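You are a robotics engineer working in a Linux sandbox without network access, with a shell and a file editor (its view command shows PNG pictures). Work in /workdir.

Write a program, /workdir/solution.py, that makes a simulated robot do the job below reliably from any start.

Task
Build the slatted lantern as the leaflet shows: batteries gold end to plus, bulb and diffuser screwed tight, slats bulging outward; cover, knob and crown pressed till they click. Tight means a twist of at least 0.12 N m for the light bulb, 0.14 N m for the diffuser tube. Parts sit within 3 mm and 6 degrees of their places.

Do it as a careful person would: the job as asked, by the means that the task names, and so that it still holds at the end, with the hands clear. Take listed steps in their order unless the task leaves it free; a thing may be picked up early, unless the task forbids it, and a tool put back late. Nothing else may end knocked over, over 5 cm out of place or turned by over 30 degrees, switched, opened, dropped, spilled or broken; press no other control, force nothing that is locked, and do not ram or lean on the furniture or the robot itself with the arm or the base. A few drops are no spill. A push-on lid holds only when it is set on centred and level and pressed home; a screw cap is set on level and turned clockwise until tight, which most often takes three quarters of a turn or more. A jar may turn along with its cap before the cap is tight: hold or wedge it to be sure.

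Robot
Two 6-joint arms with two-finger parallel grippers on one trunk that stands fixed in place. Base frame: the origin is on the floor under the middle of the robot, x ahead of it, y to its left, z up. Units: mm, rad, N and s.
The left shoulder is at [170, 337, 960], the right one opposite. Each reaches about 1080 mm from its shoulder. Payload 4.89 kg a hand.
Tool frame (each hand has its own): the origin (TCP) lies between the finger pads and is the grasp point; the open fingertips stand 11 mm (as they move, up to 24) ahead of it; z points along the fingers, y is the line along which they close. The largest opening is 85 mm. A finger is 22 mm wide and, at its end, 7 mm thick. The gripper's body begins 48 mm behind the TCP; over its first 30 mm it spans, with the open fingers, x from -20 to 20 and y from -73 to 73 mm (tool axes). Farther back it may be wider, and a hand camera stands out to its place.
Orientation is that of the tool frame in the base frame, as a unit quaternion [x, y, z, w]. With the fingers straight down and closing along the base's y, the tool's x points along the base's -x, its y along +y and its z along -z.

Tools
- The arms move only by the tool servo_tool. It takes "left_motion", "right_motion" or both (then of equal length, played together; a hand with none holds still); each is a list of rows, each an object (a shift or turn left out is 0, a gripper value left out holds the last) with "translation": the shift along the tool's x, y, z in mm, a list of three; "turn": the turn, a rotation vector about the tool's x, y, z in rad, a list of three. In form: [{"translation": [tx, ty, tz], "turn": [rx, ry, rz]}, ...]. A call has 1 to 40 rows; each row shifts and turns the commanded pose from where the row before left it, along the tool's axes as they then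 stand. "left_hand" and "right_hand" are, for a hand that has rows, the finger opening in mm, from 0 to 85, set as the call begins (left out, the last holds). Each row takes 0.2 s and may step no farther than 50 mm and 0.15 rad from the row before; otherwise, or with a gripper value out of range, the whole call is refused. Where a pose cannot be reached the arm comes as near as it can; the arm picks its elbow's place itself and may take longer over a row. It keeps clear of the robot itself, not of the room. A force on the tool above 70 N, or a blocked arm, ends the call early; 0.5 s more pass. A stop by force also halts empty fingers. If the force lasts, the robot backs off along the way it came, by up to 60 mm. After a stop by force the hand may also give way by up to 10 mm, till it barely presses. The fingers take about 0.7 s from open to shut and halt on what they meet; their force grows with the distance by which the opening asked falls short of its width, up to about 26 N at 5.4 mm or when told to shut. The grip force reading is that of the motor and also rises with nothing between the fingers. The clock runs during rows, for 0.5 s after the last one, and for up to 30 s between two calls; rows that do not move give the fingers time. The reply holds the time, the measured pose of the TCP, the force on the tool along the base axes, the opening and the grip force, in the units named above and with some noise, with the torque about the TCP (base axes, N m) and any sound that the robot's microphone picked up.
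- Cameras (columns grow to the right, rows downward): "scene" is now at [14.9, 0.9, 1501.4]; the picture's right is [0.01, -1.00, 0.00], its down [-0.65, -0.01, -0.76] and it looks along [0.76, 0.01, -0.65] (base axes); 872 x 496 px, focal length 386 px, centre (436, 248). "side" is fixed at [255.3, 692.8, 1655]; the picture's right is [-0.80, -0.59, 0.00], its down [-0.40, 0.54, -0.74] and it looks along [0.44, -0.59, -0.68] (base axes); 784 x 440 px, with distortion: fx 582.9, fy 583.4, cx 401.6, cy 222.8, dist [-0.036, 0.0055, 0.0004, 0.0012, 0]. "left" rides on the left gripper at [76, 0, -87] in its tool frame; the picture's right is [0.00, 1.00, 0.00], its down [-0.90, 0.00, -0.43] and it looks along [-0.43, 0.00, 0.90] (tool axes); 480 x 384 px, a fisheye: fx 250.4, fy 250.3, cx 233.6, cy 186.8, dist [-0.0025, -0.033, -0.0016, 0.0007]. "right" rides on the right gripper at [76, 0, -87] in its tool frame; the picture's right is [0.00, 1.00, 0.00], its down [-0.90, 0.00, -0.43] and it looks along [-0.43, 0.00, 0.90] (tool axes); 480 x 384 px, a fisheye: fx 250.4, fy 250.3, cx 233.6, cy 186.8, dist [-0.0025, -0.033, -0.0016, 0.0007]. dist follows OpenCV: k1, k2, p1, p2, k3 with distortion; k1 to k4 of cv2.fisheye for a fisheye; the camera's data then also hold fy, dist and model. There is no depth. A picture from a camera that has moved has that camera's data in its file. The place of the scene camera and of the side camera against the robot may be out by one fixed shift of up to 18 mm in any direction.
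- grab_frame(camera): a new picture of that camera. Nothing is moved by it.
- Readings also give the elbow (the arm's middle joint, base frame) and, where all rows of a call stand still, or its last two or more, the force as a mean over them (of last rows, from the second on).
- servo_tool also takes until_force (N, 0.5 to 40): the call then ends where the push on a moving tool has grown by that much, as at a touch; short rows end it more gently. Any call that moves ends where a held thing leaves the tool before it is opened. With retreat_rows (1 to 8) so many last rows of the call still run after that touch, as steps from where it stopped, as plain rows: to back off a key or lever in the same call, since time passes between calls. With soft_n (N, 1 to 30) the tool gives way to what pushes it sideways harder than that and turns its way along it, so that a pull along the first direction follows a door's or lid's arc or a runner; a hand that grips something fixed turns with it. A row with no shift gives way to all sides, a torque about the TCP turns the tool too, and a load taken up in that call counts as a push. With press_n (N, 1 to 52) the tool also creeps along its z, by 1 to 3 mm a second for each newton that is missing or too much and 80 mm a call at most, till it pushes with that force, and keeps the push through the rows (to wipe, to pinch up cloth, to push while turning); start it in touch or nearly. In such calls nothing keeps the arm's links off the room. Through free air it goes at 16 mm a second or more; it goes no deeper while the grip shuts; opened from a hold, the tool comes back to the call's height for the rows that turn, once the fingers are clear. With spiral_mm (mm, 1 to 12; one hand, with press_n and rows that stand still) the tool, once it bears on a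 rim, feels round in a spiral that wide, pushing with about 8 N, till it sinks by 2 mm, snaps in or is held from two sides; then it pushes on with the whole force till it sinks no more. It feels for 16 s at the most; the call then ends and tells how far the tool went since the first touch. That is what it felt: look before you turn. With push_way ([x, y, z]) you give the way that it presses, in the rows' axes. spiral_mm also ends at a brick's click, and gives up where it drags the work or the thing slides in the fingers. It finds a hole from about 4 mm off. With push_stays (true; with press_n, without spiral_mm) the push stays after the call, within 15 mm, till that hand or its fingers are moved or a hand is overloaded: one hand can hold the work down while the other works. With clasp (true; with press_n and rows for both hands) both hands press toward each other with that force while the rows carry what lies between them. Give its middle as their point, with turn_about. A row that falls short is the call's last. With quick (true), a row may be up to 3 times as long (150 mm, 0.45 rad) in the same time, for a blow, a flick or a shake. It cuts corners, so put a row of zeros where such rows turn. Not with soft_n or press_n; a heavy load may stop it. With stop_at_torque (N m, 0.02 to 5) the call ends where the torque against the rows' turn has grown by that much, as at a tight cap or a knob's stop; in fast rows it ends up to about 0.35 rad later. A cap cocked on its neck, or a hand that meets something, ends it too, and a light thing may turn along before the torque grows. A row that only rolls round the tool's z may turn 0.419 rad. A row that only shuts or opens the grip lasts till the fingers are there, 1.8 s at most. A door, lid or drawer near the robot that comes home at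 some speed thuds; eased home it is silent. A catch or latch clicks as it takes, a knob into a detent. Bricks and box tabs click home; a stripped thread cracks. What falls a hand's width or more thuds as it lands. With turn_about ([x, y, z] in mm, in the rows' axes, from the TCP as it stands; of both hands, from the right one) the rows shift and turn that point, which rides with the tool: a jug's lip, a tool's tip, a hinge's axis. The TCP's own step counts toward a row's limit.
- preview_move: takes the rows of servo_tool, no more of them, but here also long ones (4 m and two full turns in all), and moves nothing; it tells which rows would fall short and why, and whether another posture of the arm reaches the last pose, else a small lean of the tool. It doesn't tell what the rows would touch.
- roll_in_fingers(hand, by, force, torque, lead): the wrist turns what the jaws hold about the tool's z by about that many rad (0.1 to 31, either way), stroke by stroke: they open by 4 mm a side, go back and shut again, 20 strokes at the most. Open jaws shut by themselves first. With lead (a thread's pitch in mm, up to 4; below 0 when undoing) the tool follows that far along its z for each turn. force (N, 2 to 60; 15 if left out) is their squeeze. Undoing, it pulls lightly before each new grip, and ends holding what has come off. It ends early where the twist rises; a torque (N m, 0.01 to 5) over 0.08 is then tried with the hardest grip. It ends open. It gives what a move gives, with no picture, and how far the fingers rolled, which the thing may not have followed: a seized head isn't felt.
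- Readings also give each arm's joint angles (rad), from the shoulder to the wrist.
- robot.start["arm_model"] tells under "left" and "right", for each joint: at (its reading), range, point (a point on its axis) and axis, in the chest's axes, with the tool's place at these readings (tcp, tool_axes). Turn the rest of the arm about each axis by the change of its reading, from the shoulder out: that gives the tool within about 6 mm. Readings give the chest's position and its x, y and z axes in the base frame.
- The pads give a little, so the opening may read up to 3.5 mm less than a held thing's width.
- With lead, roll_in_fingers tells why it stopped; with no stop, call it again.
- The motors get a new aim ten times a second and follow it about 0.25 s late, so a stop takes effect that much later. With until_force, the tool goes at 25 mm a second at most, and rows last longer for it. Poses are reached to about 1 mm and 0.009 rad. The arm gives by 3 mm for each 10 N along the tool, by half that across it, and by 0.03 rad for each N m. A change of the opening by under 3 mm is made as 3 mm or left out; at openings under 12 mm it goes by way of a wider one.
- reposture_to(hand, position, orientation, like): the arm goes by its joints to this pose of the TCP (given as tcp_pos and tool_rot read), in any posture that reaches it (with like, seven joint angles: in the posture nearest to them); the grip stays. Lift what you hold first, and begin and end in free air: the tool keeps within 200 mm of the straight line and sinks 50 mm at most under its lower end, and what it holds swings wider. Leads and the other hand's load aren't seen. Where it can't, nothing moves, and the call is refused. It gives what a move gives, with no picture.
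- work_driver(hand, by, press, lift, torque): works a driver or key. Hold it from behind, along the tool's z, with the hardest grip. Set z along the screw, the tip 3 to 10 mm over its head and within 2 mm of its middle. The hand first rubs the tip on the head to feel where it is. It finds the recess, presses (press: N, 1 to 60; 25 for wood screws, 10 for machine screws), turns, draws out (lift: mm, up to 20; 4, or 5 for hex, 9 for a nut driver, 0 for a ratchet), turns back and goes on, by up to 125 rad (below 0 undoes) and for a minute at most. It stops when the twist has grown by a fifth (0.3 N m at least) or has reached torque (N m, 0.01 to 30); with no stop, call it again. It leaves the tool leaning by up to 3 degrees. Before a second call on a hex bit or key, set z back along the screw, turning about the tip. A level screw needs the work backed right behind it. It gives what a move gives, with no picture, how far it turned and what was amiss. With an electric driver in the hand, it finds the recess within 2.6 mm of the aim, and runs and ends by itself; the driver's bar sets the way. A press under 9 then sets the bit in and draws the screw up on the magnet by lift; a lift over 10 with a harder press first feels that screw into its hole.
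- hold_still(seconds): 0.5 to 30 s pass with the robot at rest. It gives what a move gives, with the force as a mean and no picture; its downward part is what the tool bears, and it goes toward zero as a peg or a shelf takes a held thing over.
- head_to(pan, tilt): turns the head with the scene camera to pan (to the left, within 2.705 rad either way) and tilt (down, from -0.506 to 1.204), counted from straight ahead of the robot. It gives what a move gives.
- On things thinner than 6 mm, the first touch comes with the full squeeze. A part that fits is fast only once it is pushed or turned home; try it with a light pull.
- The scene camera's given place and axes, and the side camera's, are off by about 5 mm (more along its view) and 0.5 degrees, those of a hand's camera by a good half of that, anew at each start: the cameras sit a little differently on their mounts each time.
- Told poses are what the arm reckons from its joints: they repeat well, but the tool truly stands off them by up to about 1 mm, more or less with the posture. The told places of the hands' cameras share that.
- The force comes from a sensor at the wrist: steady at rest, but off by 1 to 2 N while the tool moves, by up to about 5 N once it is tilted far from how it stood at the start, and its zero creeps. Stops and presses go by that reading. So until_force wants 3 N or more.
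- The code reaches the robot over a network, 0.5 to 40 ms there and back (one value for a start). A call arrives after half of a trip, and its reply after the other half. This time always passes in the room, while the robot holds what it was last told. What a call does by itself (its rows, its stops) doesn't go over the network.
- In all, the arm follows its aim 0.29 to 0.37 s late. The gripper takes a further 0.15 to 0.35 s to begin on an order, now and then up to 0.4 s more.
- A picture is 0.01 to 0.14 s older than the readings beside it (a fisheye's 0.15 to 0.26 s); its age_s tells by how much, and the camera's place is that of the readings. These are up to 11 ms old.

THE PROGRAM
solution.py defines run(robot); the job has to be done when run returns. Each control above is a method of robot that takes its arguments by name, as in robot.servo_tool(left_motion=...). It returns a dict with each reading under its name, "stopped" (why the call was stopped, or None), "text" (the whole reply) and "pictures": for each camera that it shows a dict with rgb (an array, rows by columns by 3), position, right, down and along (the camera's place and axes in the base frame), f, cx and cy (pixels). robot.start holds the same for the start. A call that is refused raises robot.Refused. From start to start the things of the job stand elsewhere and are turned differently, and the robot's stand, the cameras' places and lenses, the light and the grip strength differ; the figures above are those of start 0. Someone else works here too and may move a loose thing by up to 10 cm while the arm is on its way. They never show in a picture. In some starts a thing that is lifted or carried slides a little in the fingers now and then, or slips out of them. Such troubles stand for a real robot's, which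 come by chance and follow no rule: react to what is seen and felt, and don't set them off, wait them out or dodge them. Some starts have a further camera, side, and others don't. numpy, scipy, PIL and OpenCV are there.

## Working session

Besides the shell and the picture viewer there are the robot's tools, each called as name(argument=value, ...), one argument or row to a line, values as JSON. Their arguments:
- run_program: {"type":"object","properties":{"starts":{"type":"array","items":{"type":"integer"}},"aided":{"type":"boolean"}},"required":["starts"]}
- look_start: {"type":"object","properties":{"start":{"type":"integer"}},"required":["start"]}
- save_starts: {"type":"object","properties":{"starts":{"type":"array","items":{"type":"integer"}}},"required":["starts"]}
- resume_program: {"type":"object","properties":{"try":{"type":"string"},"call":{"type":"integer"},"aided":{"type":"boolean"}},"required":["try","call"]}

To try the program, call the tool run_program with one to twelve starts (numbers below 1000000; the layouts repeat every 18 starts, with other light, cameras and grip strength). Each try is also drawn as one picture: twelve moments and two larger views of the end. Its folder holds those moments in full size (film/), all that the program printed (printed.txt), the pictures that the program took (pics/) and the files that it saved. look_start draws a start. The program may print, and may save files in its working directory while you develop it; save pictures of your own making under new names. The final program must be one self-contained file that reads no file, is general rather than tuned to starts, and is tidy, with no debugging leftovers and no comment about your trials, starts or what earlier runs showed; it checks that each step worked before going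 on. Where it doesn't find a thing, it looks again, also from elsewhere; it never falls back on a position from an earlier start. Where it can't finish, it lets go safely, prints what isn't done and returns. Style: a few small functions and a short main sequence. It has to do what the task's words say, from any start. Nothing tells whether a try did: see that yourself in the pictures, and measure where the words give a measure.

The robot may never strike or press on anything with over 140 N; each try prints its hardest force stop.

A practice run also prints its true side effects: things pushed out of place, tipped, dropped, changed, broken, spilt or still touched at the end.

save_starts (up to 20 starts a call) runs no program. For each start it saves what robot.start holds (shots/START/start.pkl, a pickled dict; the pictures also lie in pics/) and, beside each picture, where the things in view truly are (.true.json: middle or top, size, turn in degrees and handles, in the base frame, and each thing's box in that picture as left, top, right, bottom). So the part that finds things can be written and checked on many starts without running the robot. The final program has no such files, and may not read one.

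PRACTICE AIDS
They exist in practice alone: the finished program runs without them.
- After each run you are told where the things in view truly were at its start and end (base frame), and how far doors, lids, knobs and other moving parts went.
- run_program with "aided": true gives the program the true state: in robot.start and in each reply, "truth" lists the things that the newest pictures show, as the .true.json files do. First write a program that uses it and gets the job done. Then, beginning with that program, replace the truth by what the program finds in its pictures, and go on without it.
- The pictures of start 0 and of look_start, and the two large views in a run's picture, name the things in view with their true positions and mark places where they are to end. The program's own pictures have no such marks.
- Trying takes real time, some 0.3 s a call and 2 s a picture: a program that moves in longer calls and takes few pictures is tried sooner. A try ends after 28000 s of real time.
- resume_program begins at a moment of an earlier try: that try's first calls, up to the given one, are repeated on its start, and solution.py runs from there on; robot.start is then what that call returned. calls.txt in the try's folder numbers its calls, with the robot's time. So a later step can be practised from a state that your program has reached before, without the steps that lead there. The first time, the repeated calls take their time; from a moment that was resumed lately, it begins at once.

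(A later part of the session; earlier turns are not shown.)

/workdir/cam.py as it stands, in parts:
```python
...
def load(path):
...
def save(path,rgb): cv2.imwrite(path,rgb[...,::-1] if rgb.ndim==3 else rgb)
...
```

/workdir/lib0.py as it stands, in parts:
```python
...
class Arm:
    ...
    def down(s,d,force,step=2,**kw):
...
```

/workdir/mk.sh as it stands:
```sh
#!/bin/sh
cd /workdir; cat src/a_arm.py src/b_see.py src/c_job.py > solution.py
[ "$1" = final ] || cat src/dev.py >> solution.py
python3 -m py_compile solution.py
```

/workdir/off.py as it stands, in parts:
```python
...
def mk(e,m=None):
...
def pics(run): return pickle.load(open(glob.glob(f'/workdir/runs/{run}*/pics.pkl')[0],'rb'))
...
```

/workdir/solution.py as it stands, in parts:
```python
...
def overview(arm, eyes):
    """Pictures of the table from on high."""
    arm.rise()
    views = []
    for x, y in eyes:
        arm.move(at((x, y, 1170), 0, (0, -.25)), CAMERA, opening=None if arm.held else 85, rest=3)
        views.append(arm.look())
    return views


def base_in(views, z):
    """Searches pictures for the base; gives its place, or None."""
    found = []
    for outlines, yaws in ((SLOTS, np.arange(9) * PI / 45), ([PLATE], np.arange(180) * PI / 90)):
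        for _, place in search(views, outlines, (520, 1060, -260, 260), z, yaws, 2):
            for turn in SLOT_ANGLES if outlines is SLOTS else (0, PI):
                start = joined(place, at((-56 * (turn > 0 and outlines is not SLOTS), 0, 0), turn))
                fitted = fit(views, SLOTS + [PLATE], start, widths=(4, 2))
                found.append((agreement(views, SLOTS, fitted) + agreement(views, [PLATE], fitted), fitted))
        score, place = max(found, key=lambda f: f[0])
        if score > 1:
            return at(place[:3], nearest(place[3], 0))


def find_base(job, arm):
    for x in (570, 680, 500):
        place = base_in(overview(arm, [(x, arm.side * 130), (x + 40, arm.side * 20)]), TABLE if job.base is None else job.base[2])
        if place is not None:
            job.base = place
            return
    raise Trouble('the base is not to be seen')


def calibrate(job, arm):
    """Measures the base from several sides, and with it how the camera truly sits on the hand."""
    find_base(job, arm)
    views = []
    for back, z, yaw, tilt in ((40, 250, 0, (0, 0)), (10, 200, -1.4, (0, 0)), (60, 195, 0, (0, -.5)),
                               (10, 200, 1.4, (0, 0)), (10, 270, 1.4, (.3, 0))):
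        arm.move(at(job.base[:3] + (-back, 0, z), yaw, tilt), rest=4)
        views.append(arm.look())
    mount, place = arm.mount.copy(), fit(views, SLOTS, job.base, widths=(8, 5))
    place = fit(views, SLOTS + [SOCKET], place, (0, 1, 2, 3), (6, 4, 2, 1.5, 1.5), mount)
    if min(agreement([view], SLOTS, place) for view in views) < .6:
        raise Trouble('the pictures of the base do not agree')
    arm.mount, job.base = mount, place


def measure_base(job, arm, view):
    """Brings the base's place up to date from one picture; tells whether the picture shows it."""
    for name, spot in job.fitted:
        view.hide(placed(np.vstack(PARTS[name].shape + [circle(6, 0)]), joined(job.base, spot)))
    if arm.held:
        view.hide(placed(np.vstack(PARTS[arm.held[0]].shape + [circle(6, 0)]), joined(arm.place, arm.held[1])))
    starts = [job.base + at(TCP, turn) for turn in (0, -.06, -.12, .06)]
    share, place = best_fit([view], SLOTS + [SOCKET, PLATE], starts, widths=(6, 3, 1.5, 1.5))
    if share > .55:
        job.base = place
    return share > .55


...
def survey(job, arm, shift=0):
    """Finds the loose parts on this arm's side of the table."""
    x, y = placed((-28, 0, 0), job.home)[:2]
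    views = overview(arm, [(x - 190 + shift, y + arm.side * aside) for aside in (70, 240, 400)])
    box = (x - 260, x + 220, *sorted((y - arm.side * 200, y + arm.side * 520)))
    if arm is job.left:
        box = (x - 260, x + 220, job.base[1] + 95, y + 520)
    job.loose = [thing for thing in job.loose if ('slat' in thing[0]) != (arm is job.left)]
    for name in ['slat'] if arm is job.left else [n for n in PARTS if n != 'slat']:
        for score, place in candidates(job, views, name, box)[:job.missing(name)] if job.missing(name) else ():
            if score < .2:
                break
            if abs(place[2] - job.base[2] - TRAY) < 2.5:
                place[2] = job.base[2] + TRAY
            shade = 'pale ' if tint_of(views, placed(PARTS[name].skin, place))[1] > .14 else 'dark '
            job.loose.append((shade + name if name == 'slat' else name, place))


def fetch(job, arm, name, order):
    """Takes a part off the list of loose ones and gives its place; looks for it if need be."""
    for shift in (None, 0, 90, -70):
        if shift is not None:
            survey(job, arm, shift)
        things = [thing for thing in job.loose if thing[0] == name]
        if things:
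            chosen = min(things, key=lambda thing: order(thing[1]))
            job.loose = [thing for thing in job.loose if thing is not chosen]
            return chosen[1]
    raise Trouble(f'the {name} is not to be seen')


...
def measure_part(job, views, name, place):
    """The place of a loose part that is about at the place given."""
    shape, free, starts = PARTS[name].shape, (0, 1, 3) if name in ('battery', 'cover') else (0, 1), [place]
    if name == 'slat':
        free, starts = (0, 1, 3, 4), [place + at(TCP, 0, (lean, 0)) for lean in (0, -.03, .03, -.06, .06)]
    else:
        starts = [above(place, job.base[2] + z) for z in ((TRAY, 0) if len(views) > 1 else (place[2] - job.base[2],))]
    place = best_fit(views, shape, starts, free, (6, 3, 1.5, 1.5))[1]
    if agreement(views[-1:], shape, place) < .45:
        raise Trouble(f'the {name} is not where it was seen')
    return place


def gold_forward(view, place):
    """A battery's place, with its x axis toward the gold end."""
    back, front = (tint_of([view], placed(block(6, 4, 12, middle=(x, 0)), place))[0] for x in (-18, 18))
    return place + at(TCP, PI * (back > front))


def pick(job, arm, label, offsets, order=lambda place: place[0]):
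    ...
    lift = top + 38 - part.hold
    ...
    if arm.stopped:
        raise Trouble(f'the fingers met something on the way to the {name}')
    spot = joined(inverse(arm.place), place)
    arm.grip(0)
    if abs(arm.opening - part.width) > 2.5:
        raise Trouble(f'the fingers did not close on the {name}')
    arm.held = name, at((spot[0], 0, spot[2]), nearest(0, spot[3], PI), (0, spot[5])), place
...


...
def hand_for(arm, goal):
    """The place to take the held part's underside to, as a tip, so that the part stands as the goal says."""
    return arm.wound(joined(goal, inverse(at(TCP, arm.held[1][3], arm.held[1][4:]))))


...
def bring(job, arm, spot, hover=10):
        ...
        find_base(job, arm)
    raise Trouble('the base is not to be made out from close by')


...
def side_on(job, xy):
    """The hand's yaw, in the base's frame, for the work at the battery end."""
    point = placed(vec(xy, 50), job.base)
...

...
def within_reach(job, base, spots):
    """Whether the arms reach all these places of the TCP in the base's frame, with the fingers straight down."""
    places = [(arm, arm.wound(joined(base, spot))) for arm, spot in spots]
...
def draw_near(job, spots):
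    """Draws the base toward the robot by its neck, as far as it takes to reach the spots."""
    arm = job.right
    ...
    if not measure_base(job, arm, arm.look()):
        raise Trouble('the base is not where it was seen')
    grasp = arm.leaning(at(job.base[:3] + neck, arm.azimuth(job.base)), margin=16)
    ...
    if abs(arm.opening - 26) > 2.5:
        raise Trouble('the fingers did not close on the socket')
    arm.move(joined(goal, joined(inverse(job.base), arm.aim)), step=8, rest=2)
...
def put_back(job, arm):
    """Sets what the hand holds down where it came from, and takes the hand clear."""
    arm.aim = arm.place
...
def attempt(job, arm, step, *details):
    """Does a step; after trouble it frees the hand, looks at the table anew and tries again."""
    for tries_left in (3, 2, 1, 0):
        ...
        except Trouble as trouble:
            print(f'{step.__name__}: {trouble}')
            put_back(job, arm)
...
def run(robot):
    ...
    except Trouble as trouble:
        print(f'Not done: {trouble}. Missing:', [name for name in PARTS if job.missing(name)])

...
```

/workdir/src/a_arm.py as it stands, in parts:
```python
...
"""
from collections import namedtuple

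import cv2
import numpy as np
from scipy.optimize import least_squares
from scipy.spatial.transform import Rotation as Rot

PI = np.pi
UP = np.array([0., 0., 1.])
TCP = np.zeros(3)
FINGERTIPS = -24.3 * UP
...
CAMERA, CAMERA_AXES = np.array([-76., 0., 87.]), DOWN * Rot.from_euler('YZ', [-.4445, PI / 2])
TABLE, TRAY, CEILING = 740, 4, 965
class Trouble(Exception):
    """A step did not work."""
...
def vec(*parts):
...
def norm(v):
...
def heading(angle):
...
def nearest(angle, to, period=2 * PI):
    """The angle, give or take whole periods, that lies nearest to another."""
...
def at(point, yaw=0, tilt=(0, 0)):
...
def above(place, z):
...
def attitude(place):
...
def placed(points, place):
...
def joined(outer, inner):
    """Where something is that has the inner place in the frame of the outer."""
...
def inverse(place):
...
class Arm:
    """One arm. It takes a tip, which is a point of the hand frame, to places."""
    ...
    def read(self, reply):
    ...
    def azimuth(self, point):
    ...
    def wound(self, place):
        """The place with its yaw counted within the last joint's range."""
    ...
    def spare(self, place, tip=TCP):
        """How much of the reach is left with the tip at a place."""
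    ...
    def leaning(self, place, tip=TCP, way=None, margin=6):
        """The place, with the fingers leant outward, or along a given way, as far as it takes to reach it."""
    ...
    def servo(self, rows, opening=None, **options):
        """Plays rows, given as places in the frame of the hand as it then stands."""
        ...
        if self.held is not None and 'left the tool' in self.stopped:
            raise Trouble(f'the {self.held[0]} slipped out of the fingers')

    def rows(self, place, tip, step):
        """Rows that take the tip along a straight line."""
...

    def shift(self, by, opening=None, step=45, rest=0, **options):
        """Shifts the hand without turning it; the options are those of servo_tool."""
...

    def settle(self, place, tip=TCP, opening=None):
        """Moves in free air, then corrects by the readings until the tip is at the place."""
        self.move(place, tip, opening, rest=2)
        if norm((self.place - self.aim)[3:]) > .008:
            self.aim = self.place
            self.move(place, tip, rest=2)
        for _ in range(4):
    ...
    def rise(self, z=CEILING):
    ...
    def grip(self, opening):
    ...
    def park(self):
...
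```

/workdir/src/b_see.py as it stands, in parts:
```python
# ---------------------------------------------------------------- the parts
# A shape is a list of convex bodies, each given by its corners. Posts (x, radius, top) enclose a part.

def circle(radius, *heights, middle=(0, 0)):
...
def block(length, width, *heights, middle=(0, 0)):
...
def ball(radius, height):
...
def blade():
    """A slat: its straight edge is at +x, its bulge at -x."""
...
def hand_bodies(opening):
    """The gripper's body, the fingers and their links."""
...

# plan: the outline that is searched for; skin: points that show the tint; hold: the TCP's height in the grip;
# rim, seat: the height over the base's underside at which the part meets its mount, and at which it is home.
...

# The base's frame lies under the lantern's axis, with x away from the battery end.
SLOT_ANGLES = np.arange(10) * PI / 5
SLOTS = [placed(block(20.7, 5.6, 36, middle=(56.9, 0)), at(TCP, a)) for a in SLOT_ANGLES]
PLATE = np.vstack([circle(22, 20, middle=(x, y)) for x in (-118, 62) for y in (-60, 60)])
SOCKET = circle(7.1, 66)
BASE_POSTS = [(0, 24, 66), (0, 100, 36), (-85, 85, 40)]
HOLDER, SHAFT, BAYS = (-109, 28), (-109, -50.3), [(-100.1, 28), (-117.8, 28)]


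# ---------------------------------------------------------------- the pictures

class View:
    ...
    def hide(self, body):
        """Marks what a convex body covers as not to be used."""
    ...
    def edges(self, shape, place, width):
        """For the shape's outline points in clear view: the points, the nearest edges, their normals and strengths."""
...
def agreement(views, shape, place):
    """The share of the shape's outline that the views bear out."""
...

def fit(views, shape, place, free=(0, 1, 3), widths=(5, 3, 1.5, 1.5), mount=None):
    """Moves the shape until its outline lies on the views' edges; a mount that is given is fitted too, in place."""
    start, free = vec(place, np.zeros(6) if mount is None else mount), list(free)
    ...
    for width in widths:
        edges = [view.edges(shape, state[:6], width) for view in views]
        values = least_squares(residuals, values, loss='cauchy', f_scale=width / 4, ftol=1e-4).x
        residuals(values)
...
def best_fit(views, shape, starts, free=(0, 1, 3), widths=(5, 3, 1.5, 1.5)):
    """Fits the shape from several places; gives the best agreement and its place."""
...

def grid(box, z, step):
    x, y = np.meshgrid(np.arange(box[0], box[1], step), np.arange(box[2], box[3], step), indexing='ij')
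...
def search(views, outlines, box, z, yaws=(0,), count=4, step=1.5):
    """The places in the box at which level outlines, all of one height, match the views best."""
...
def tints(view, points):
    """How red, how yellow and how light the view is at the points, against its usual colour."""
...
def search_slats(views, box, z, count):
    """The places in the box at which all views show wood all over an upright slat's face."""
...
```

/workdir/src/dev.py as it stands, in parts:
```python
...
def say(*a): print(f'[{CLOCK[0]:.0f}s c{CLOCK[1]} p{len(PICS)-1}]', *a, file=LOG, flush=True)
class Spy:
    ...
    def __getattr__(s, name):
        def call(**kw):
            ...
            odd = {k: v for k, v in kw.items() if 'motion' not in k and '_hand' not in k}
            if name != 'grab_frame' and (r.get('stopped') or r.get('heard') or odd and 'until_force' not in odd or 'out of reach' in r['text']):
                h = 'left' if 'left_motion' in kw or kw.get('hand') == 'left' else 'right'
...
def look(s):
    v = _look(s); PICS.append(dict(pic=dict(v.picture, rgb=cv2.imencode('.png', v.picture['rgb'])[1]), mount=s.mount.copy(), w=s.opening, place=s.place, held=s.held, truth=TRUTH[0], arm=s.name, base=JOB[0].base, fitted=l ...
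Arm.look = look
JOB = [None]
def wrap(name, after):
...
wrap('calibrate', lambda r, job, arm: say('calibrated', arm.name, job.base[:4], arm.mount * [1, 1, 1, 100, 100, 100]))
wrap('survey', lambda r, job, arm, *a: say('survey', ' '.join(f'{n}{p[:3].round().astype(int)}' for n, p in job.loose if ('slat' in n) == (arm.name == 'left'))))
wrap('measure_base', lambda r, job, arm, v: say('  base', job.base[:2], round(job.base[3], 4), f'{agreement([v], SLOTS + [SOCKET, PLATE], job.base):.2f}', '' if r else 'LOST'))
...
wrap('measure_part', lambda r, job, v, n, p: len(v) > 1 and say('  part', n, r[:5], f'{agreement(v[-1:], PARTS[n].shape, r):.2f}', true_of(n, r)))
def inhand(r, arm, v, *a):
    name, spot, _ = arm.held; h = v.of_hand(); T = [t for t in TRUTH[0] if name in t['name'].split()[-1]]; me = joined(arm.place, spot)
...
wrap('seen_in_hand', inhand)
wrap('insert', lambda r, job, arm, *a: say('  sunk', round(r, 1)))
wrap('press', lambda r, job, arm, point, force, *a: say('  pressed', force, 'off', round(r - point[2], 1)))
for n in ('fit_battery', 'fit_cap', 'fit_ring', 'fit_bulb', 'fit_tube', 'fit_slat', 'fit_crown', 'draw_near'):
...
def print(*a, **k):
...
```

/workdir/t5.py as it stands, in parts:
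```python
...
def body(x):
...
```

View /workdir/v/a.png

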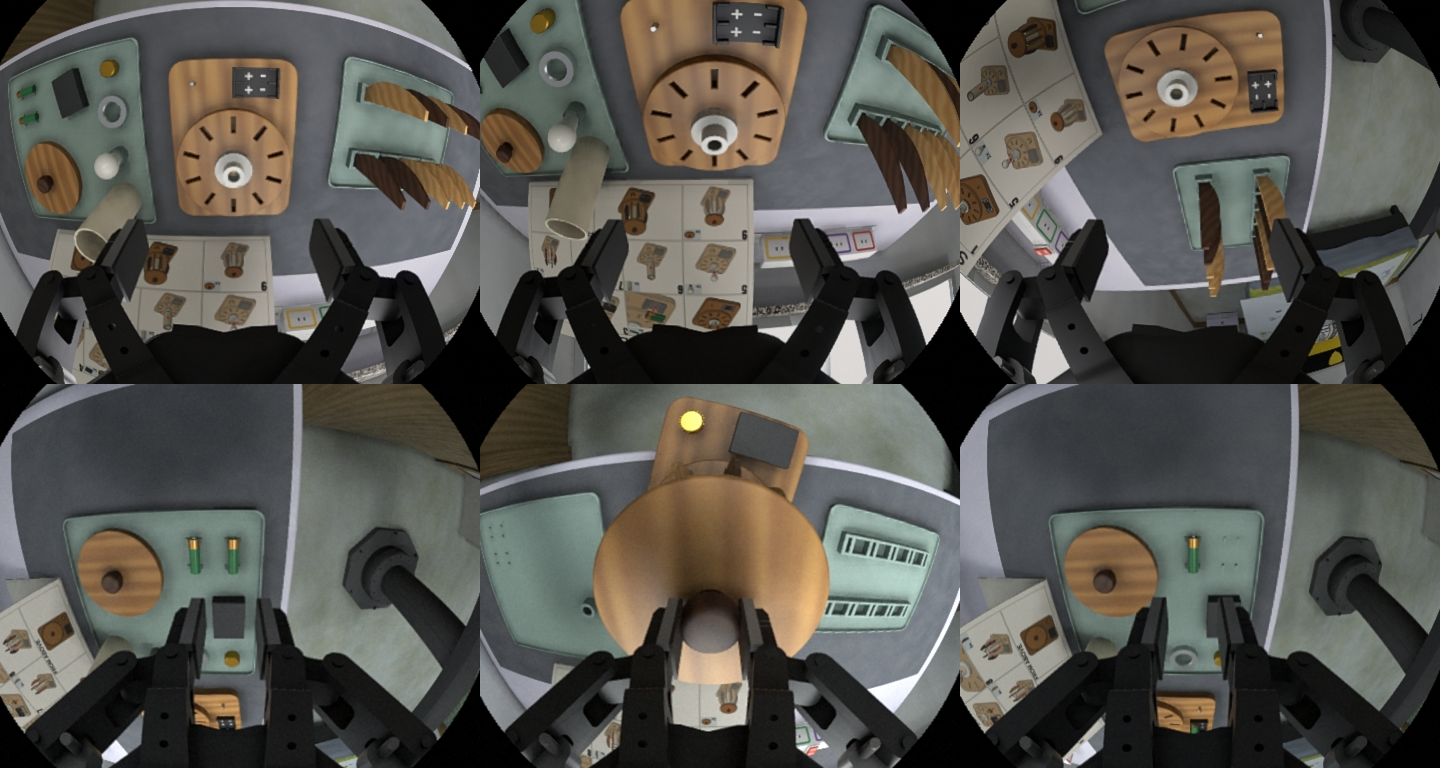

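```bash
cd /workdir && cp -r src src_v1
python3 - <<'EOF'
def edit(p):
    global s,path
    path=p; s=open(p).read()
def rep(a,b,new):
    global s
    i=s.index(a); j=s.index(b,i) if b else len(s); s=s[:i]+new+s[j:]
def sub(a,b):
    global s
    assert a in s,a
    s=s.replace(a,b)
def done(): open(path,'w').write(s)

edit('src/a_arm.py')
sub('''from scipy.optimize import least_squares
''','''from scipy.optimize import least_squares
from scipy.sparse.csgraph import dijkstra
from scipy.spatial import ConvexHull, cKDTree
''')
sub('from collections import namedtuple\n','from collections import namedtuple\nfrom functools import lru_cache\n')
rep('    def rows(self','    def shift(','''    def rows(self, start, end, tip, step):
        """Rows that take the tip along a straight line, and the place of the hand after them."""
        count = int(max(norm((end - joined(start, at(tip)))[:3]) / step, norm((end - start)[3:]) / .14)) + 1
        while True:
            line = np.linspace(joined(start, at(tip)), end, count + 1)[1:]
            path = [start] + [joined(self.leaning(place, tip), at(-tip)) for place in line]
            rows = [joined(inverse(a), b) for a, b in zip(path, path[1:])]
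            if all(norm(row[:3]) < 48 and norm(row[3:]) < .145 for row in rows):
                return rows, path[-1]
            count += 1 + count // 5

    def move(self, *places, tip=TCP, opening=None, step=45, rest=0):
        """Takes the tip through places in free air."""
        rows, start = [], self.aim
        for place in places:
            more, start = self.rows(start, place, tip, step)
            rows += more
        rows += [at(TCP)] * rest
        for i in range(0, len(rows), 40):
            self.servo(rows[i:i + 40], opening)
            if self.stopped:
                raise Trouble(f'the {self.name} hand was stopped: {self.stopped}')

''')
sub("self.move(place, tip, opening, rest=2)","self.move(place, tip=tip, rest=2)")
sub("def settle(self, place, tip=TCP, opening=None):","def settle(self, place, tip=TCP):")
sub("self.move(place, tip, rest=2)","self.move(place, tip=tip, rest=2)")
sub("self.held[0]","self.held.name")
done()

edit('src/b_see.py')
sub("# A shape is a list of convex bodies, each given by its corners. Posts (x, radius, top) enclose a part.","# A shape is a list of convex bodies, each given by its corners.")
rep("# plan: the outline","# The base's frame",'''def cloud(bodies):
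    """Points a few mm apart all over convex bodies."""
    points = []
    for corners in np.vstack([body[ConvexHull(body).simplices] for body in bodies]):
        count = int(norm(corners - np.roll(corners, 1, 0)).max() / 3) + 1
        i, j = np.triu_indices(count + 1)
        points.append(np.column_stack([i, j - i, count - j]) @ corners / count)
    points = np.vstack(points)
    return points[np.unique(np.round(points / 3) @ [1, 1e3, 1e6], return_index=True)[1]]


@lru_cache(None)
def hand_cloud(opening):
    return cloud(hand_bodies(opening) + [circle(45, 78, 190), block(70, 44, 68, 110, middle=(-68, 0))])


@lru_cache(None)
def part_cloud(name):
    return cloud([np.vstack([body, body * [1, 1, 0]]) for body in PARTS[name].shape])


# plan: the outline that is searched for; skin: points that show the tint; hold: the TCP's height in the grip;
# rim, seat: the height over the base's underside at which the part meets its mount, and at which it is home.
Part = namedtuple('Part', 'shape plan skin tint top hold width rim seat')
PARTS = dict(
    battery=Part([circle(6.8, -24, 24)[:, [2, 0, 1]] + 7 * UP], block(48, 14, 7), block(12, 4, 12), (-.27, .17),
                 14, 29, 13.9, 33, 21.5),
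    knob=Part([circle(11, 17)], circle(11.5, 17), circle(6, 17), (.115, .44), 17, 30, 24.9, 32, 20.5),
    cover=Part([block(64.3, 45.6, 20), block(64.3, 45.6, 0, 20)], block(65, 46, 20), circle(15, 20), (0, -.02),
               20, 31, 45.6, 32, 20),
    ring=Part([circle(23.75, 12), circle(14.9, 12)], circle(23.75, 12), circle(19, 12), (0, -.02),
              12, 25.5, 46.8, 66, 48),
    bulb=Part([ball(17.4, 50.7)], circle(18, 51), circle(8, 58), (0, 0), 68, 59, 34.4, 62.5, 46),
    tube=Part([circle(28.1, 129), circle(25.1, 129), circle(28.1, 0, 129)], circle(27, 129), circle(26.5, 129),
              (.025, .04), 129, 114, 56.2, 60, 34.5),
    crown=Part([circle(68.6, 13), circle(14.8, 22, 36)], circle(68.6, 13), circle(50, 13), (.135, .165),
               36, 42, 29.6, 162, 157),
    slat=Part([block(10.4, 5, 143), blade()], None, np.array([(-4, 0, z) for z in range(100, 136, 5)]), (.125, .14),
              143, 129, 4.8, 36, 20))

''')
sub("BASE_POSTS = [(0, 24, 66), (0, 100, 36), (-85, 85, 40)]\n","")
sub("HOLDER, SHAFT, BAYS = (-109, 28), (-109, -50.3), [(-100.1, 28), (-117.8, 28)]\n","""HOLDER, SHAFT, BAYS = (-109, 28), (-109, -50.3), [(-100.1, 28), (-117.8, 28)]
BASE_CLOUD = cloud([np.vstack([PLATE, PLATE * [1, 1, 0]]), circle(75, 20, 36), circle(24, 36, 48), circle(13, 48, 66),
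                    block(40, 57, 20, 32, middle=HOLDER), circle(2.5, 20, 32, middle=SHAFT)])
""")
sub('''def fit(views, shape, place, free=(0, 1, 3), widths=(5, 3, 1.5, 1.5), mount=None):
    """Moves the shape until its outline lies on the views' edges; a mount that is given is fitted too, in place."""''','''def fit(views, shape, place, free=(0, 1, 3), widths=(5, 3, 1.5, 1.5), mount=None, seen=None):
    """Moves the shape until its outline lies on the views' edges.

    A mount that is given is fitted too, in place. Seen tells where each view by itself shows the shape.
    """''')
sub('''        edges = [view.edges(shape, state[:6], width) for view in views]
''','''        edges = [view.edges(shape, *((seen[i], 2) if seen else (state[:6], width))) for i, view in enumerate(views)]
        seen = None
''')
sub('''def grid(box, z, step):''','''def around(place, step):
    """The place and eight others round it."""
    return [place + at((i * step, j * step, 0)) for i in (0, -1, 1) for j in (0, -1, 1)]


def grid(box, z, step):''')
done()
EOF
cat > src/c_job.py <<'EOF'


# ---------------------------------------------------------------- finding things

Loose = namedtuple('Loose', 'name shade place')
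Held = namedtuple('Held', 'name shade origin spot')


class Job:
    """What is known of the table: the base, the parts on it (name and spot in its frame) and the loose parts."""

    def __init__(self, robot):
        self.robot, self.right, self.left = robot, Arm(robot, 'right'), Arm(robot, 'left')
        self.base = self.home = None
        self.fitted, self.loose = [], []

    def missing(self, name):
        return dict(battery=2, slat=10).get(name, 1) - sum(n == name for n, _ in self.fitted)

    def obstacles(self):
        things = [(thing.name, thing.place) for thing in self.loose] + [(n, joined(self.base, s)) for n, s in self.fitted]
        return cKDTree(np.vstack([placed(BASE_CLOUD, self.base)] + [placed(part_cloud(n), p) for n, p in things]))


def overview(arm, eyes):
    """Pictures of the table from on high."""
    arm.rise(1050)
    views = []
    for x, y in eyes:
        arm.move(at((x, y, 1170), 0, (0, -.25)), tip=CAMERA, opening=None if arm.held else 85, rest=3)
        views.append(arm.look())
    return views


def base_in(views, z):
    """Searches pictures for the base; gives its place, or None."""
    for outlines, yaws in ((SLOTS, np.arange(9) * PI / 45), ([PLATE], np.arange(180) * PI / 90)):
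        turns = [at(TCP, a) for a in SLOT_ANGLES] if outlines is SLOTS else [at(TCP), at((-56, 0, 0), PI)]
        starts = [joined(place, turn) for _, place in search(views, outlines, (520, 1060, -260, 260), z, yaws, 2)
                  for turn in turns]
        place = best_fit(views, SLOTS + [PLATE], starts, widths=(4, 2))[1]
        if agreement(views, SLOTS, place) + agreement(views, [PLATE], place) > 1:
            return at(place[:3], nearest(place[3], 0))


def find_base(job, arm):
    for x in (570, 680, 500):
        views = overview(arm, [(x, arm.side * 130), (x + 40, arm.side * 20)])
        if job.base is not None and measure_base(job, arm, views[1]):
            return
        place = base_in(views, TABLE if job.base is None else job.base[2])
        if place is not None:
            job.base = place
            return
    raise Trouble('the base is not to be seen')


def calibrate(job, arm):
    """Measures the base from several sides, and with it how the camera truly sits on the hand."""
    find_base(job, arm)
    views = []
    for back, z, yaw, tilt in ((40, 250, 0, (0, 0)), (10, 200, -1.4, (0, 0)), (60, 195, 0, (0, -.5)),
                               (10, 200, 1.4, (0, 0)), (10, 270, 1.4, (.3, 0))):
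        arm.move(at(job.base[:3] + (-back, 0, z), yaw, tilt), rest=4)
        views.append(arm.look())
    mount, seen = arm.mount.copy(), [best_fit([view], SLOTS, around(job.base, 6))[1] for view in views]
    place = fit(views, SLOTS + [SOCKET], job.base, (0, 1, 2, 3), (12, 3, 2, 1.5, 1.5), mount, seen)
    if min(agreement([view], SLOTS, place) for view in views) < .6:
        raise Trouble('the pictures of the base do not agree')
    arm.mount, job.base = mount, place


def measure_base(job, arm, view):
    """Brings the base's place up to date from one picture; tells whether the picture shows it."""
    things = [(name, joined(job.base, spot)) for name, spot in job.fitted]
    for name, place in things + ([(arm.held.name, joined(arm.place, arm.held.spot))] if arm.held else []):
        view.hide(placed(np.vstack(PARTS[name].shape + [circle(6, 0)]), place))
    starts = [job.base + at(TCP, turn) for turn in (0, -.06, -.12, .06)]
    share, place = best_fit([view], SLOTS + [SOCKET, PLATE], starts, widths=(6, 3, 1.5, 1.5))
    if share > .55:
        job.base = place
    return share > .55


def tint_of(views, points):
    return np.median([tints(view, points) for view in views], (0, 1))


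def candidates(job, views, name, box):
    """Places at which the views show a part standing upright, the likeliest first."""
    part, z, found = PARTS[name], job.base[2] + TRAY, []
    if name == 'slat':
        hits = search_slats(views, box, z, 16)
    else:
        hits = search(views, [part.plan], box, z, np.arange(30) * PI / 30 if len(part.plan) == 4 else [0], 14)
    for score, place in hits:
        x, y, _ = placed(place[:3], inverse(job.base))
        if -150 < x < 94 and abs(y) < 92 or norm(tint_of(views, placed(part.skin, place))[:2] - part.tint) > .13:
            continue
        if name == 'slat':
            turned = joined(place, at((-10, 0, 0), PI))
            share, place = best_fit(views, part.shape, [place, turned], (0, 1, 3, 4), (4, 3, 2, 1.5))
        else:
            share, place = best_fit(views, part.shape, [place], (0, 1, 3), (3, 2, 1.5))
        if score * share > .2:
            found.append((score * share, place))
    return [place for _, place in sorted(found, key=lambda hit: -hit[0])]


def survey(job, arm, shift=0):
    """Finds the loose parts on this arm's side of the table."""
    x, y = placed((-28, 0, 0), job.home)[:2]
    views = overview(arm, [(x - 190 + shift, y + arm.side * aside) for aside in (70, 240, 400)])
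    names = [name for name in PARTS if (name == 'slat') == (arm is job.left)]
    box = (x - 260, x + 220, *((job.base[1] + 95, y + 520) if arm is job.left else (y - 520, y + 200)))
    job.loose = [thing for thing in job.loose if thing.name not in names]
    for name in filter(job.missing, names):
        for place in candidates(job, views, name, box)[:job.missing(name)]:
            shade = 'pale' if tint_of(views, placed(PARTS[name].skin, place))[1] > .14 else 'dark'
            job.loose.append(Loose(name, shade if name == 'slat' else '', place))


def fetch(job, arm, name, shade=''):
    """Takes the nearest such part off the list of loose ones; looks for it if need be."""
    for shift in (None, 0, 90, -70):
        if shift is not None:
            survey(job, arm, shift)
        things = [thing for thing in job.loose if thing[:2] == (name, shade)]
        if things:
            chosen = min(things, key=lambda thing: norm((thing.place - job.base)[:2]))
            job.loose = [thing for thing in job.loose if thing is not chosen]
            return chosen
    raise Trouble(f'the {name} is not to be seen')


def measure_part(job, views, name, place):
    """The place of a loose part that is about at the place given."""
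    shape, free, starts = PARTS[name].shape, (0, 1, 3) if name in ('battery', 'cover') else (0, 1), [place]
    if len(views) == 1:
        starts = around(place, 3.5)
    if name == 'slat':
        free, starts = (0, 1, 3, 4), starts + [place + at(TCP, 0, (lean, 0)) for lean in (-.03, .03, -.06, .06)]
    elif len(views) > 1:
        free += (2,)
    place = best_fit(views, shape, starts, free, (4, 3, 1.5, 1.5))[1]
    for level in job.base[2] + vec(0, TRAY):
        if 2 in free and abs(place[2] - level) < 2:
            place = fit(views, shape, above(place, level), free[:-1], (2, 1.5))
    if agreement(views[-1:], shape, place) < .45:
        raise Trouble(f'the {name} is not where it was seen')
    return place


def gold_forward(view, place):
    """A battery's place, with its x axis toward the gold end."""
    back, front = (tint_of([view], placed(block(6, 4, 12, middle=(x, 0)), place))[0] for x in (-18, 18))
    return joined(place, at(TCP, PI * (back > front)))


# ---------------------------------------------------------------- handling things

ROUND = vec(0, .3, -.3, .6, -.6, .9, -.9, 1.2, -1.2, 1.55)
HOVER = 24


def room(obstacles, points, enough=20):
    """How far the points stay from the obstacles, up to a distance that is enough."""
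    return min(obstacles.query(points, distance_upper_bound=enough)[0].min(), enough)


def grasp(arm, name, place, turn):
    """The place of the hand that grips a part, turned against it, and leant as far as the reach asks."""
    hand = arm.wound(joined(place, at(PARTS[name].hold * UP, turn)))
    return arm.leaning(hand, way=nearest(hand[3], arm.azimuth(hand), PI), margin=16)


def roomiest(job, arm, name, place, turns, opening):
    """Of the turns against a part, the one that leaves the hand most room, else the first."""
    obstacles = job.obstacles()

    def worth(turn):
        hand = arm.wound(joined(place, at(PARTS[name].hold * UP, turn)))
        return room(obstacles, placed(hand_cloud(opening), hand), 14) * (abs(hand[3] - arm.azimuth(hand)) < 2.95)
    return max(turns, key=worth)


def pick(job, arm, thing, turns):
    """Measures a loose part from two sides, grips it with the hand turned by one of the turns, and lifts it off."""
    (name, shade, place), part = thing, PARTS[thing.name]
    opening, lift = part.width + (16 if name == 'slat' else 12), part.top + 38 - part.hold
    arm.rise()
    over = above(grasp(arm, name, place, nearest(turns[0], -place[3], PI)), max(CEILING, place[2] + part.top + 70))
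    arm.move(over + at((0, 45 * np.sign(arm.root[1] - over[1]), 0)), opening=opening, rest=3)
    view = arm.look()
    place = measure_part(job, [view], name, place)
    if name == 'battery':
        place = gold_forward(view, place)
    elif name not in ('cover', 'slat'):
        place[3] = arm.azimuth(place) if arm.spare(place + at(part.hold * UP)) < 25 else 0
    turn = roomiest(job, arm, name, place, turns, opening)
    arm.move(above(grasp(arm, name, place, turn), arm.aim[2]))
    arm.settle(grasp(arm, name, place, turn) + at(attitude(place).apply(lift * UP)))
    place = measure_part(job, [view, arm.look()], name, place)
    up = attitude(place).apply(UP)
    arm.settle(grasp(arm, name, place, turn) + at((lift - 8) * up))
    arm.shift((8 - lift) * up, step=5, rest=1, until_force=8)
    if arm.stopped:
        raise Trouble(f'the fingers met something on the way to the {name}')
    spot = joined(inverse(arm.place), place)
    arm.grip(0)
    if abs(arm.opening - part.width) > 2.5:
        raise Trouble(f'the fingers did not close on the {name}')
    arm.held = Held(name, shade, place, at((spot[0], 0, spot[2]), nearest(0, spot[3], PI), (0, spot[5])))
    arm.shift(HOVER * up, step=8)


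def hand_for(arm, goal):
    """The place to take the held part's underside to, as a tip, so that the part stands as the goal says."""
    return arm.wound(joined(goal, inverse(at(TCP, arm.held.spot[3], arm.held.spot[4:]))))


def route(job, obstacles, start, end):
    """Points from start to end that keep away from what is taller than both, and from the table's edge."""
    (x0, y0), (x1, y1) = np.minimum(start, end)[:2] - 140, np.maximum(start, end)[:2] + 140
    nodes = cKDTree(grid((x0, x1, y0, y1), 0, 6)[..., :2].reshape(-1, 2))
    tall = obstacles.data[obstacles.data[:, 2] > max(start[2], end[2]) - 12, :2]
    free = cKDTree(np.vstack([tall, (0, 0)])).query(nodes.data, distance_upper_bound=80)[0]
    cost = 1 + (40 / np.maximum(free, 12)) ** 6 + ((nodes.data[:, 0] - job.middle) / 100) ** 2
    first, node = nodes.query([end[:2], start[:2]])[1]
    before = dijkstra(nodes.sparse_distance_matrix(nodes, 14).tocsr().multiply(cost), True, first, True)[1]
    points = []
    while node != first:
        node = before[node]
        points.append(nodes.data[node])
    return points[1:-1:2] + [end[:2]]


def carry(job, arm, goal):
    """Takes the held part to over the goal, round tall things and no higher than the rest asks for."""
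    name, _, _, spot = arm.held
    obstacles, middle = job.obstacles(), part_cloud(name).mean(0) * [1, 1, 0]
    tip = placed(middle, spot)
    start, end = joined(arm.aim, at(tip)), hand_for(arm, joined(goal, at(middle)))
    path = [at(vec(xy, 0), start[3], end[4:]) for xy in [start[:2]] + route(job, obstacles, start, end)]
    path += list(np.linspace(path[-1], above(end, 0), int(abs(end[3] - start[3]) / .13) + 2)[1:])
    points = np.vstack([hand_cloud(round(arm.opening)), placed(part_cloud(name), spot), placed(part_cloud(name), spot) - 12 * UP])
    z, places = start[2] if name != 'slat' else max(start[2], end[2]), [start]
    for place in path:
        while room(obstacles, placed(points[::3] - tip, above(place, z)), 8) < 8:
            z += 4
        places += [above(places[-1], z)] * int(z > places[-1][2]) + [above(place, z)]
    arm.move(*places[1:], above(end, max(z, end[2])), tip=tip, step=28, rest=3)


def bring(job, arm, spot):
    """Brings the held part to over its spot on the base, by what the camera shows; gives the place for the rim."""
    rim, tip = PARTS[arm.held.name].rim, arm.held.spot[:3]
    for _ in range(3):
        carry(job, arm, joined(job.base, above(spot, rim + HOVER)))
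        if measure_base(job, arm, arm.look()):
            arm.move(above(hand_for(arm, joined(job.base, spot)), placed(tip, arm.aim)[2]), tip=tip)
            arm.settle(hand_for(arm, joined(job.base, above(spot, rim + HOVER))), tip)
            if measure_base(job, arm, arm.look()):
                return hand_for(arm, joined(job.base, above(spot, rim)))
        find_base(job, arm)
    raise Trouble('the base is not to be made out from close by')


def dip(arm, place, height, depth, force):
    """Lowers the held part gently from a height over a place until it touches; gives the point that it gets to."""
    tip = arm.held.spot[:3]
    arm.settle(place + at(height * UP), tip)
    arm.shift(-(height + depth) * UP, step=.5, until_force=force)
    return placed(tip, arm.place)


def insert(job, arm, spot, depth, force, pitch):
    """Feels for the rim of the held part's mount, then for the way in, and lowers the part by about a depth."""
    name, place = arm.held.name, bring(job, arm, spot)
    aside = attitude(place).apply((0, 8 if name == 'slat' else 4, 0))
    rim = dip(arm, place + at(aside), HOVER, 4, 3.5)[2]
    if not arm.stopped:
        raise Trouble(f'the {name} does not meet its mount')
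    arm.shift(3 * UP)
    probes = [TCP] + [k * heading(a + k / 2) for k in (1, 2) for a in np.arange(6) * PI / 3]
    if name == 'slat':
        probes = [vec(x, y, 0) for y in (0, 1, -1) for x in (0, 1, -1, 2, -2, 3, -3)]
    for probe in probes:
        point = place[:3] + attitude(place).apply(pitch * probe)
        for _ in range(3):
            point = dip(arm, at(vec(point[:2], rim), place[3], place[4:]), 2.5, 6, force)
            if not arm.stopped:
                arm.shift((rim - depth - 3 - point[2]) * UP, step=1.2, until_force=4)
            sunk = rim - placed(arm.held.spot[:3], arm.place)[2]
            if sunk > depth - 3:
                return sunk
            arm.shift((sunk + 2.5) * UP, step=4)
            if sunk < .9:
                break
    raise Trouble(f'the {name} does not go onto its mount')


def let_go(arm, gap=7):
    part, arm.held = PARTS[arm.held.name], None
    arm.grip(max(arm.opening + gap, 15))
    arm.shift((part.top - part.hold + 40) * UP, step=15)


def press(arm, point, force):
    """Presses on a point with shut fingers; gives how far over it they end."""
    arm.grip(0)
    arm.settle(at(point + 14 * UP, arm.aim[3]), FINGERTIPS)
    arm.shift(-(16 + force * .4) * UP, step=1.5, until_force=force)
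    height = (placed(FINGERTIPS, arm.place) - point)[2]
    arm.shift((14 - height) * UP, step=8)
    return height


def click_home(job, arm, place, gap=7):
    """Lets the held part go and presses it until it clicks; takes it up again if it does not."""
    held, part, clicks = arm.held, PARTS[arm.held.name], arm.clicks
    let_go(arm, gap)
    for force in (16, 26, 36):
        press(arm, placed(part.top * UP, place), force)
        if arm.clicks > clicks:
            return
    pick(job, arm, Loose(held.name, '', place + at((part.rim - part.seat) / 2 * UP)), [-held.spot[3]])
    arm.held = arm.held._replace(origin=held.origin)
    raise Trouble(f'the {held.name} did not click')


def screw(job, arm, name, lead):
    """Turns what stands between the fingers until it is tight, bearing down so that the base does not turn along."""
    part = PARTS[name]
    for _ in range(3):
        arm.read(job.robot.roll_in_fingers(hand=arm.name, by=16, force=20, torque=.08, lead=lead))
        arm.aim = arm.place
        if arm.stopped:
            arm.move(at(arm.aim[:3], arm.azimuth(arm.aim) + .5))
            arm.grip(0)
            slack = arm.twist
            arm.servo([at(TCP)] * 5 + [at(TCP, -.03)] * 35, press_n=12, stop_at_torque=.2)
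            twist = abs(arm.twist - slack)
            arm.grip(part.width + 14)
            if twist > .17:
                arm.shift(50 * UP, step=15)
                return
    raise Trouble(f'the {name} does not get tight')


# ---------------------------------------------------------------- the steps

def side_on(job, name, xy):
    """The hand's yaw, in the base's frame, for the work at the battery end."""
    yaws = sorted((PI / 2, -PI / 2), key=lambda yaw: -np.sin(job.base[3] + yaw))
    return roomiest(job, job.right, name, joined(job.base, at(vec(xy, PARTS[name].rim + 12))), yaws, 40)


def fit_battery(job, bay):
    arm, spot = job.right, at(vec(bay, PARTS['battery'].seat), -PI / 2)
    pick(job, arm, fetch(job, arm, 'battery'), [side_on(job, 'battery', bay) - spot[3]])
    dip(arm, bring(job, arm, spot), HOVER, 12, 4)
    click_home(job, arm, joined(job.base, spot), 5)
    job.fitted.append(('battery', spot))


def fit_cap(job, name, xy):
    arm = job.right
    pick(job, arm, fetch(job, arm, name), ROUND if name == 'knob' else (0, PI))
    spot = at(vec(xy, PARTS[name].seat), side_on(job, name, xy) + arm.held.spot[3])
    insert(job, arm, spot, 8.5, 7, .9)
    click_home(job, arm, joined(job.base, spot))
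    job.fitted.append((name, spot))


def take_for_axis(job, name, yaw=None):
    """Picks up a round part; gives its spot on the lantern's axis for a yaw of the hand."""
    arm = job.right
    pick(job, arm, fetch(job, arm, name), ROUND)
    return at(PARTS[name].seat * UP, (arm.aim[3] if yaw is None else yaw) + arm.held.spot[3] - job.base[3])


def fit_ring(job):
    spot = take_for_axis(job, 'ring')
    insert(job, job.right, spot, 18, 5, 1.2)
    let_go(job.right)
    job.fitted.append(('ring', spot))


def fit_bulb(job):
    arm = job.right
    spot = take_for_axis(job, 'bulb', arm.azimuth(job.base) + 2.6)
    insert(job, arm, spot, 7.5, 7, .9)
    arm.servo([at(TCP, -.2)] * 25, press_n=6)
    arm.held = None
    screw(job, arm, 'bulb', 2.8)
    job.height = press(arm, placed((spot[2] + 68) * UP, job.base), 4)
    job.fitted.append(('bulb', spot))


def fit_tube(job):
    arm, part = job.right, PARTS['tube']
    spot = take_for_axis(job, 'tube')
    insert(job, arm, spot, 17, 5, 1.3)
    arm.held = None
    arm.grip(76)
    arm.settle(at(placed((part.seat + 6 + part.hold) * UP, job.base), arm.aim[3]))
    screw(job, arm, 'tube', 3)
    job.height = press(arm, placed((part.seat + part.top) * UP, job.base) + 26.5 * heading(arm.aim[3] + PI / 2), 4)
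    job.fitted.append(('tube', spot))


def slat_spot(angle):
    return at(51.9 * heading(angle) + PARTS['slat'].seat * UP, angle + PI)


def fit_slat(job, shade, angle):
    arm, spot = job.left, slat_spot(angle)
    pick(job, arm, fetch(job, arm, 'slat', shade), [0])
    insert(job, arm, spot, 16, 4, 2)
    let_go(arm, 11)
    job.fitted.append(('slat', spot))


def tube_top(job, arm):
    """The place of the fitted tube, by its upper end."""
    part, views = PARTS['tube'], []
    place = joined(job.base, at(part.seat * UP))
    arm.rise(1000)
    for aside in (-50, 0):
        arm.move(at(place[:3] + (0, aside, part.top + 70)), opening=85, rest=3)
        views.append(arm.look())
    share, place = best_fit(views, part.shape[:2], around(place, 3), (0, 1, 2), (3, 2, 1.5))
    if share < .5 or not measure_base(job, arm, views[1]):
        raise Trouble('the tube is not where it was')
    return place


def fit_crown(job):
    arm, part = job.right, PARTS['crown']
    axis, base = tube_top(job, arm), job.base
    spot = take_for_axis(job, 'crown')
    place = bring(job, arm, spot)
    if norm((job.base - base)[:2]) < 4:
        place[:2] = axis[:2]
    dip(arm, place, HOVER, 6, 4)
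    click_home(job, arm, at(vec(place[:2], base[2] + part.seat)), 12)
    job.fitted.append(('crown', spot))


def within_reach(job, base, spots):
    """Whether the arms reach all these places of the TCP in the base's frame, with the fingers straight down."""
    places = [(arm, arm.wound(joined(base, spot))) for arm, spot in spots]
    return all(arm.spare(place) > 12 and (arm is job.right or abs(place[3] - arm.azimuth(place)) < 2.98) for arm, place in places)


def draw_near(job, spots):
    """Draws the base toward the robot by its neck, as far as it takes to reach the spots."""
    arm = job.right
    if within_reach(job, job.base, spots):
        return
    goal = at(job.base[:3], nearest(0, job.base[3], PI / 5))
    while not within_reach(job, goal, spots) and placed((-28, 0, 0), goal)[0] > job.front - 50:
        goal[0] -= 4
    neck = 76 * UP
    arm.rise()
    arm.move(arm.leaning(at(job.base[:3] + neck, arm.azimuth(job.base))) + at(120 * UP), opening=46, rest=3)
    if not measure_base(job, arm, arm.look()):
        raise Trouble('the base is not where it was seen')
    arm.settle(arm.leaning(at(job.base[:3] + neck, arm.azimuth(job.base)), margin=16) + at(28 * UP))
    arm.shift(-28 * UP, step=5, rest=1, until_force=8)
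    arm.grip(0)
    if abs(arm.opening - 26) > 2.5:
        raise Trouble('the fingers did not close on the socket')
    arm.move(joined(goal, joined(inverse(job.base), arm.aim)), step=8, rest=2)
    arm.grip(46)
    job.base = goal
    arm.move(arm.aim + at(100 * UP), rest=3)
    if not measure_base(job, arm, arm.look()):
        find_base(job, arm)


def put_back(job, arm):
    """Sets what the hand holds down where it came from, and takes the hand clear."""
    arm.aim = arm.place
    if arm.held and abs(arm.opening - PARTS[arm.held.name].width) < 3:
        origin = arm.held.origin
        arm.shift(HOVER * UP, step=10)
        carry(job, arm, origin + at(36 * UP))
        arm.settle(hand_for(arm, origin + at(36 * UP)), arm.held.spot[:3])
        arm.shift(-39 * UP, step=1.2, until_force=4)
    arm.held = None
    arm.grip(min(arm.opening + 8, 85))
    arm.rise()


def attempt(job, arm, step, *details):
    """Does a step; after trouble it frees the hand, looks at the table anew and tries again."""
    for tries_left in (3, 2, 1, 0):
        try:
            return step(job, *details)
        except Trouble as trouble:
            print(f'{step.__name__}: {trouble}')
            put_back(job, arm)
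            if not tries_left:
                raise
            if job.home is not None:
                find_base(job, arm)
                survey(job, arm)


def build(job):
    right, left = job.right, job.left
    right.park()
    attempt(job, left, calibrate, left)
    job.home = job.base
    survey(job, left)
    left.park()
    attempt(job, right, calibrate, right)
    survey(job, right)
    xs = [thing.place[0] for thing in job.loose]
    job.front, job.middle = min(xs), np.mean(xs)
    attempt(job, right, draw_near, [(right, at(vec(xy, 85))) for xy in BAYS + [SHAFT]])
    for bay in BAYS:
        attempt(job, right, fit_battery, bay)
    attempt(job, right, fit_cap, 'knob', SHAFT)
    attempt(job, right, fit_cap, 'cover', HOLDER)
    attempt(job, right, draw_near, [(right, at(228 * UP))] + [(left, slat_spot(a) + at(169 * UP)) for a in SLOT_ANGLES])
    for step in (fit_ring, fit_bulb, fit_tube):
        attempt(job, right, step)
    right.park()
    for shade, angles in (('pale', SLOT_ANGLES[0::2]), ('dark', SLOT_ANGLES[1::2])):
        for angle in sorted(angles, key=lambda a: right.spare(joined(job.base, slat_spot(a)))):
            attempt(job, left, fit_slat, shade, angle)
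    left.park()
    attempt(job, right, fit_crown)
    right.park()


def run(robot):
    job = Job(robot)
    try:
        build(job)
    except Trouble as trouble:
        print(f'Not done: {trouble}. Missing:', [name for name in PARTS if job.missing(name)])
EOF
python3 - <<'EOF'
p='/workdir/src/dev.py'; s=open(p).read()
i=s.index("def inhand("); j=s.index("wrap('insert'")
s=s[:i]+'''def carried(r, job, arm, goal): say('  carried to z', round(placed(arm.held.spot[:3], arm.place)[2] - job.base[2]))
wrap('carry', carried)
wrap('dip', lambda r, arm, place, h, *a: say('  dip' if h < 5 else '  touch', (r - place[:3]).round(1), 'S' * bool(arm.stopped)))
wrap('tube_top', lambda r, job, arm: say('  tube top', r[:3] - job.base[:3]))
'''+s[j:]
s=s.replace("lambda r, job, arm, point, force, *a: say('  pressed', force, 'off', round(r - point[2], 1))","lambda r, arm, point, force: say('  pressed', force, 'off', round(r, 1))")
s=s.replace("f'{n}{p[:3].round().astype(int)}' for n, p in job.loose if ('slat' in n)","f'{sh[:1]}{n[:2]}{p[:2].round().astype(int)}' for n, sh, p in job.loose if ('slat' in n)")
s=s.replace("(r.get('stopped') or r.get('heard') or odd","(r.get('stopped') and 'until_force' not in odd or r.get('heard') or odd")
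s=s.replace("held=s.held,","held=s.held and tuple(s.held),").replace("fitted=list(JOB[0].fitted),","fitted=list(JOB[0].fitted), loose=[tuple(t) for t in JOB[0].loose],")
open(p,'w').write(s)
EOF
./mk.sh; cat > t10.py <<'EOF'
import time; t0=time.time()
from off import *
import off,types
print('import',time.time()-t0,len(BASE_CLOUD),len(hand_cloud(5)),[len(part_cloud(n)) for n in PARTS],time.time()-t0)
P=pics('015_start14'); V=[mk(e) for e in P[2:7]]; b=P[2]['base']
m=np.zeros(6); seen=[best_fit([v],SLOTS,around(b,6))[1] for v in V]
p=fit(V,SLOTS+[SOCKET],b,(0,1,2,3),(12,3,2,1.5,1.5),m,seen); print(p,m,[round(float(agreement([v],SLOTS,p)),2) for v in V])
# dry carries
ims=[]
for s in (7,13):
    P=pics(f'015_start{s}'); e=[e for e in P if e['arm']=='left' and e['held'] and e['caller']=='bring'][0]
    job=Job(types.SimpleNamespace(start=pickle.load(open(f'shots/{s}/start.pkl','rb'))))
    job.base=at(e['base'][:3],0); job.fitted=e['fitted']; T=P[9]['truth']
    job.loose=[Loose('slat',t['name'][:4],at(vec(t['centre'][:2],744)+10.9*heading(np.radians(t['yaw'])+PI),nearest(np.radians(t['yaw'])+PI,0))) for t in T if 'slat' in t['name']]
    job.middle=np.mean([t.place[0] for t in job.loose])-20; arm=job.left
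    im=np.full((500,620,3),255,np.uint8); px=lambda p:(int(450-p[1]),int(1050-p[0]))
    for q in job.obstacles().data[::7]:
        if q[2]>790: cv2.circle(im,px(q),1,(0,0,0),-1)
    def move(*pl,**k):
        print(len(pl),'z',sorted(set(int(p[2]) for p in pl)),end=' | ')
        for a,b in zip(pl,pl[1:]): cv2.line(im,px(a),px(b),col,1)
    arm.move=move; t=time.time()
    for shade,angles,col in (('pale',SLOT_ANGLES[0::2],(255,0,0)),('dark',SLOT_ANGLES[1::2],(0,0,255))):
        for a in sorted(angles,key=lambda a: job.right.spare(joined(job.base,slat_spot(a)))):
            th=fetch(job,arm,'slat',shade); arm.aim=grasp(arm,'slat',th.place,0); arm.opening=5
            arm.held=Held('slat',shade,th.place,joined(inverse(arm.aim),th.place)); arm.aim=arm.aim+at(24*UP)
            carry(job,arm,joined(job.base,above(slat_spot(a),60))); job.fitted.append(('slat',slat_spot(a)))
    print(time.time()-t); ims.append(im)
save('v/a.png',tile(ims,2))
EOF
python3 t10.py
```

```text
import 0.46720051765441895 13761 11976 [326, 282, 1238, 714, 1186, 6002, 4404, 1191] 0.5898969173431396
[823.72  41.55 739.25   0.     0.     0.  ] [ 3.08  3.44 -1.05 -0.    0.    0.01] [0.95, 0.95, 0.96, 0.96, 0.96]
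38 z [800] | 31 z [800] | 41 z [800] | 22 z [800] | 29 z [800] | 29 z [800] | 41 z [800] | 22 z [800] | 40 z [800] | 21 z [800] | 1.1144003868103027
37 z [799] | 30 z [799] | 40 z [799] | 27 z [799] | 39 z [799] | 33 z [799] | 37 z [799, 803] | 25 z [799] | 37 z [799] | 23 z [799] | 1.242013692855835
```

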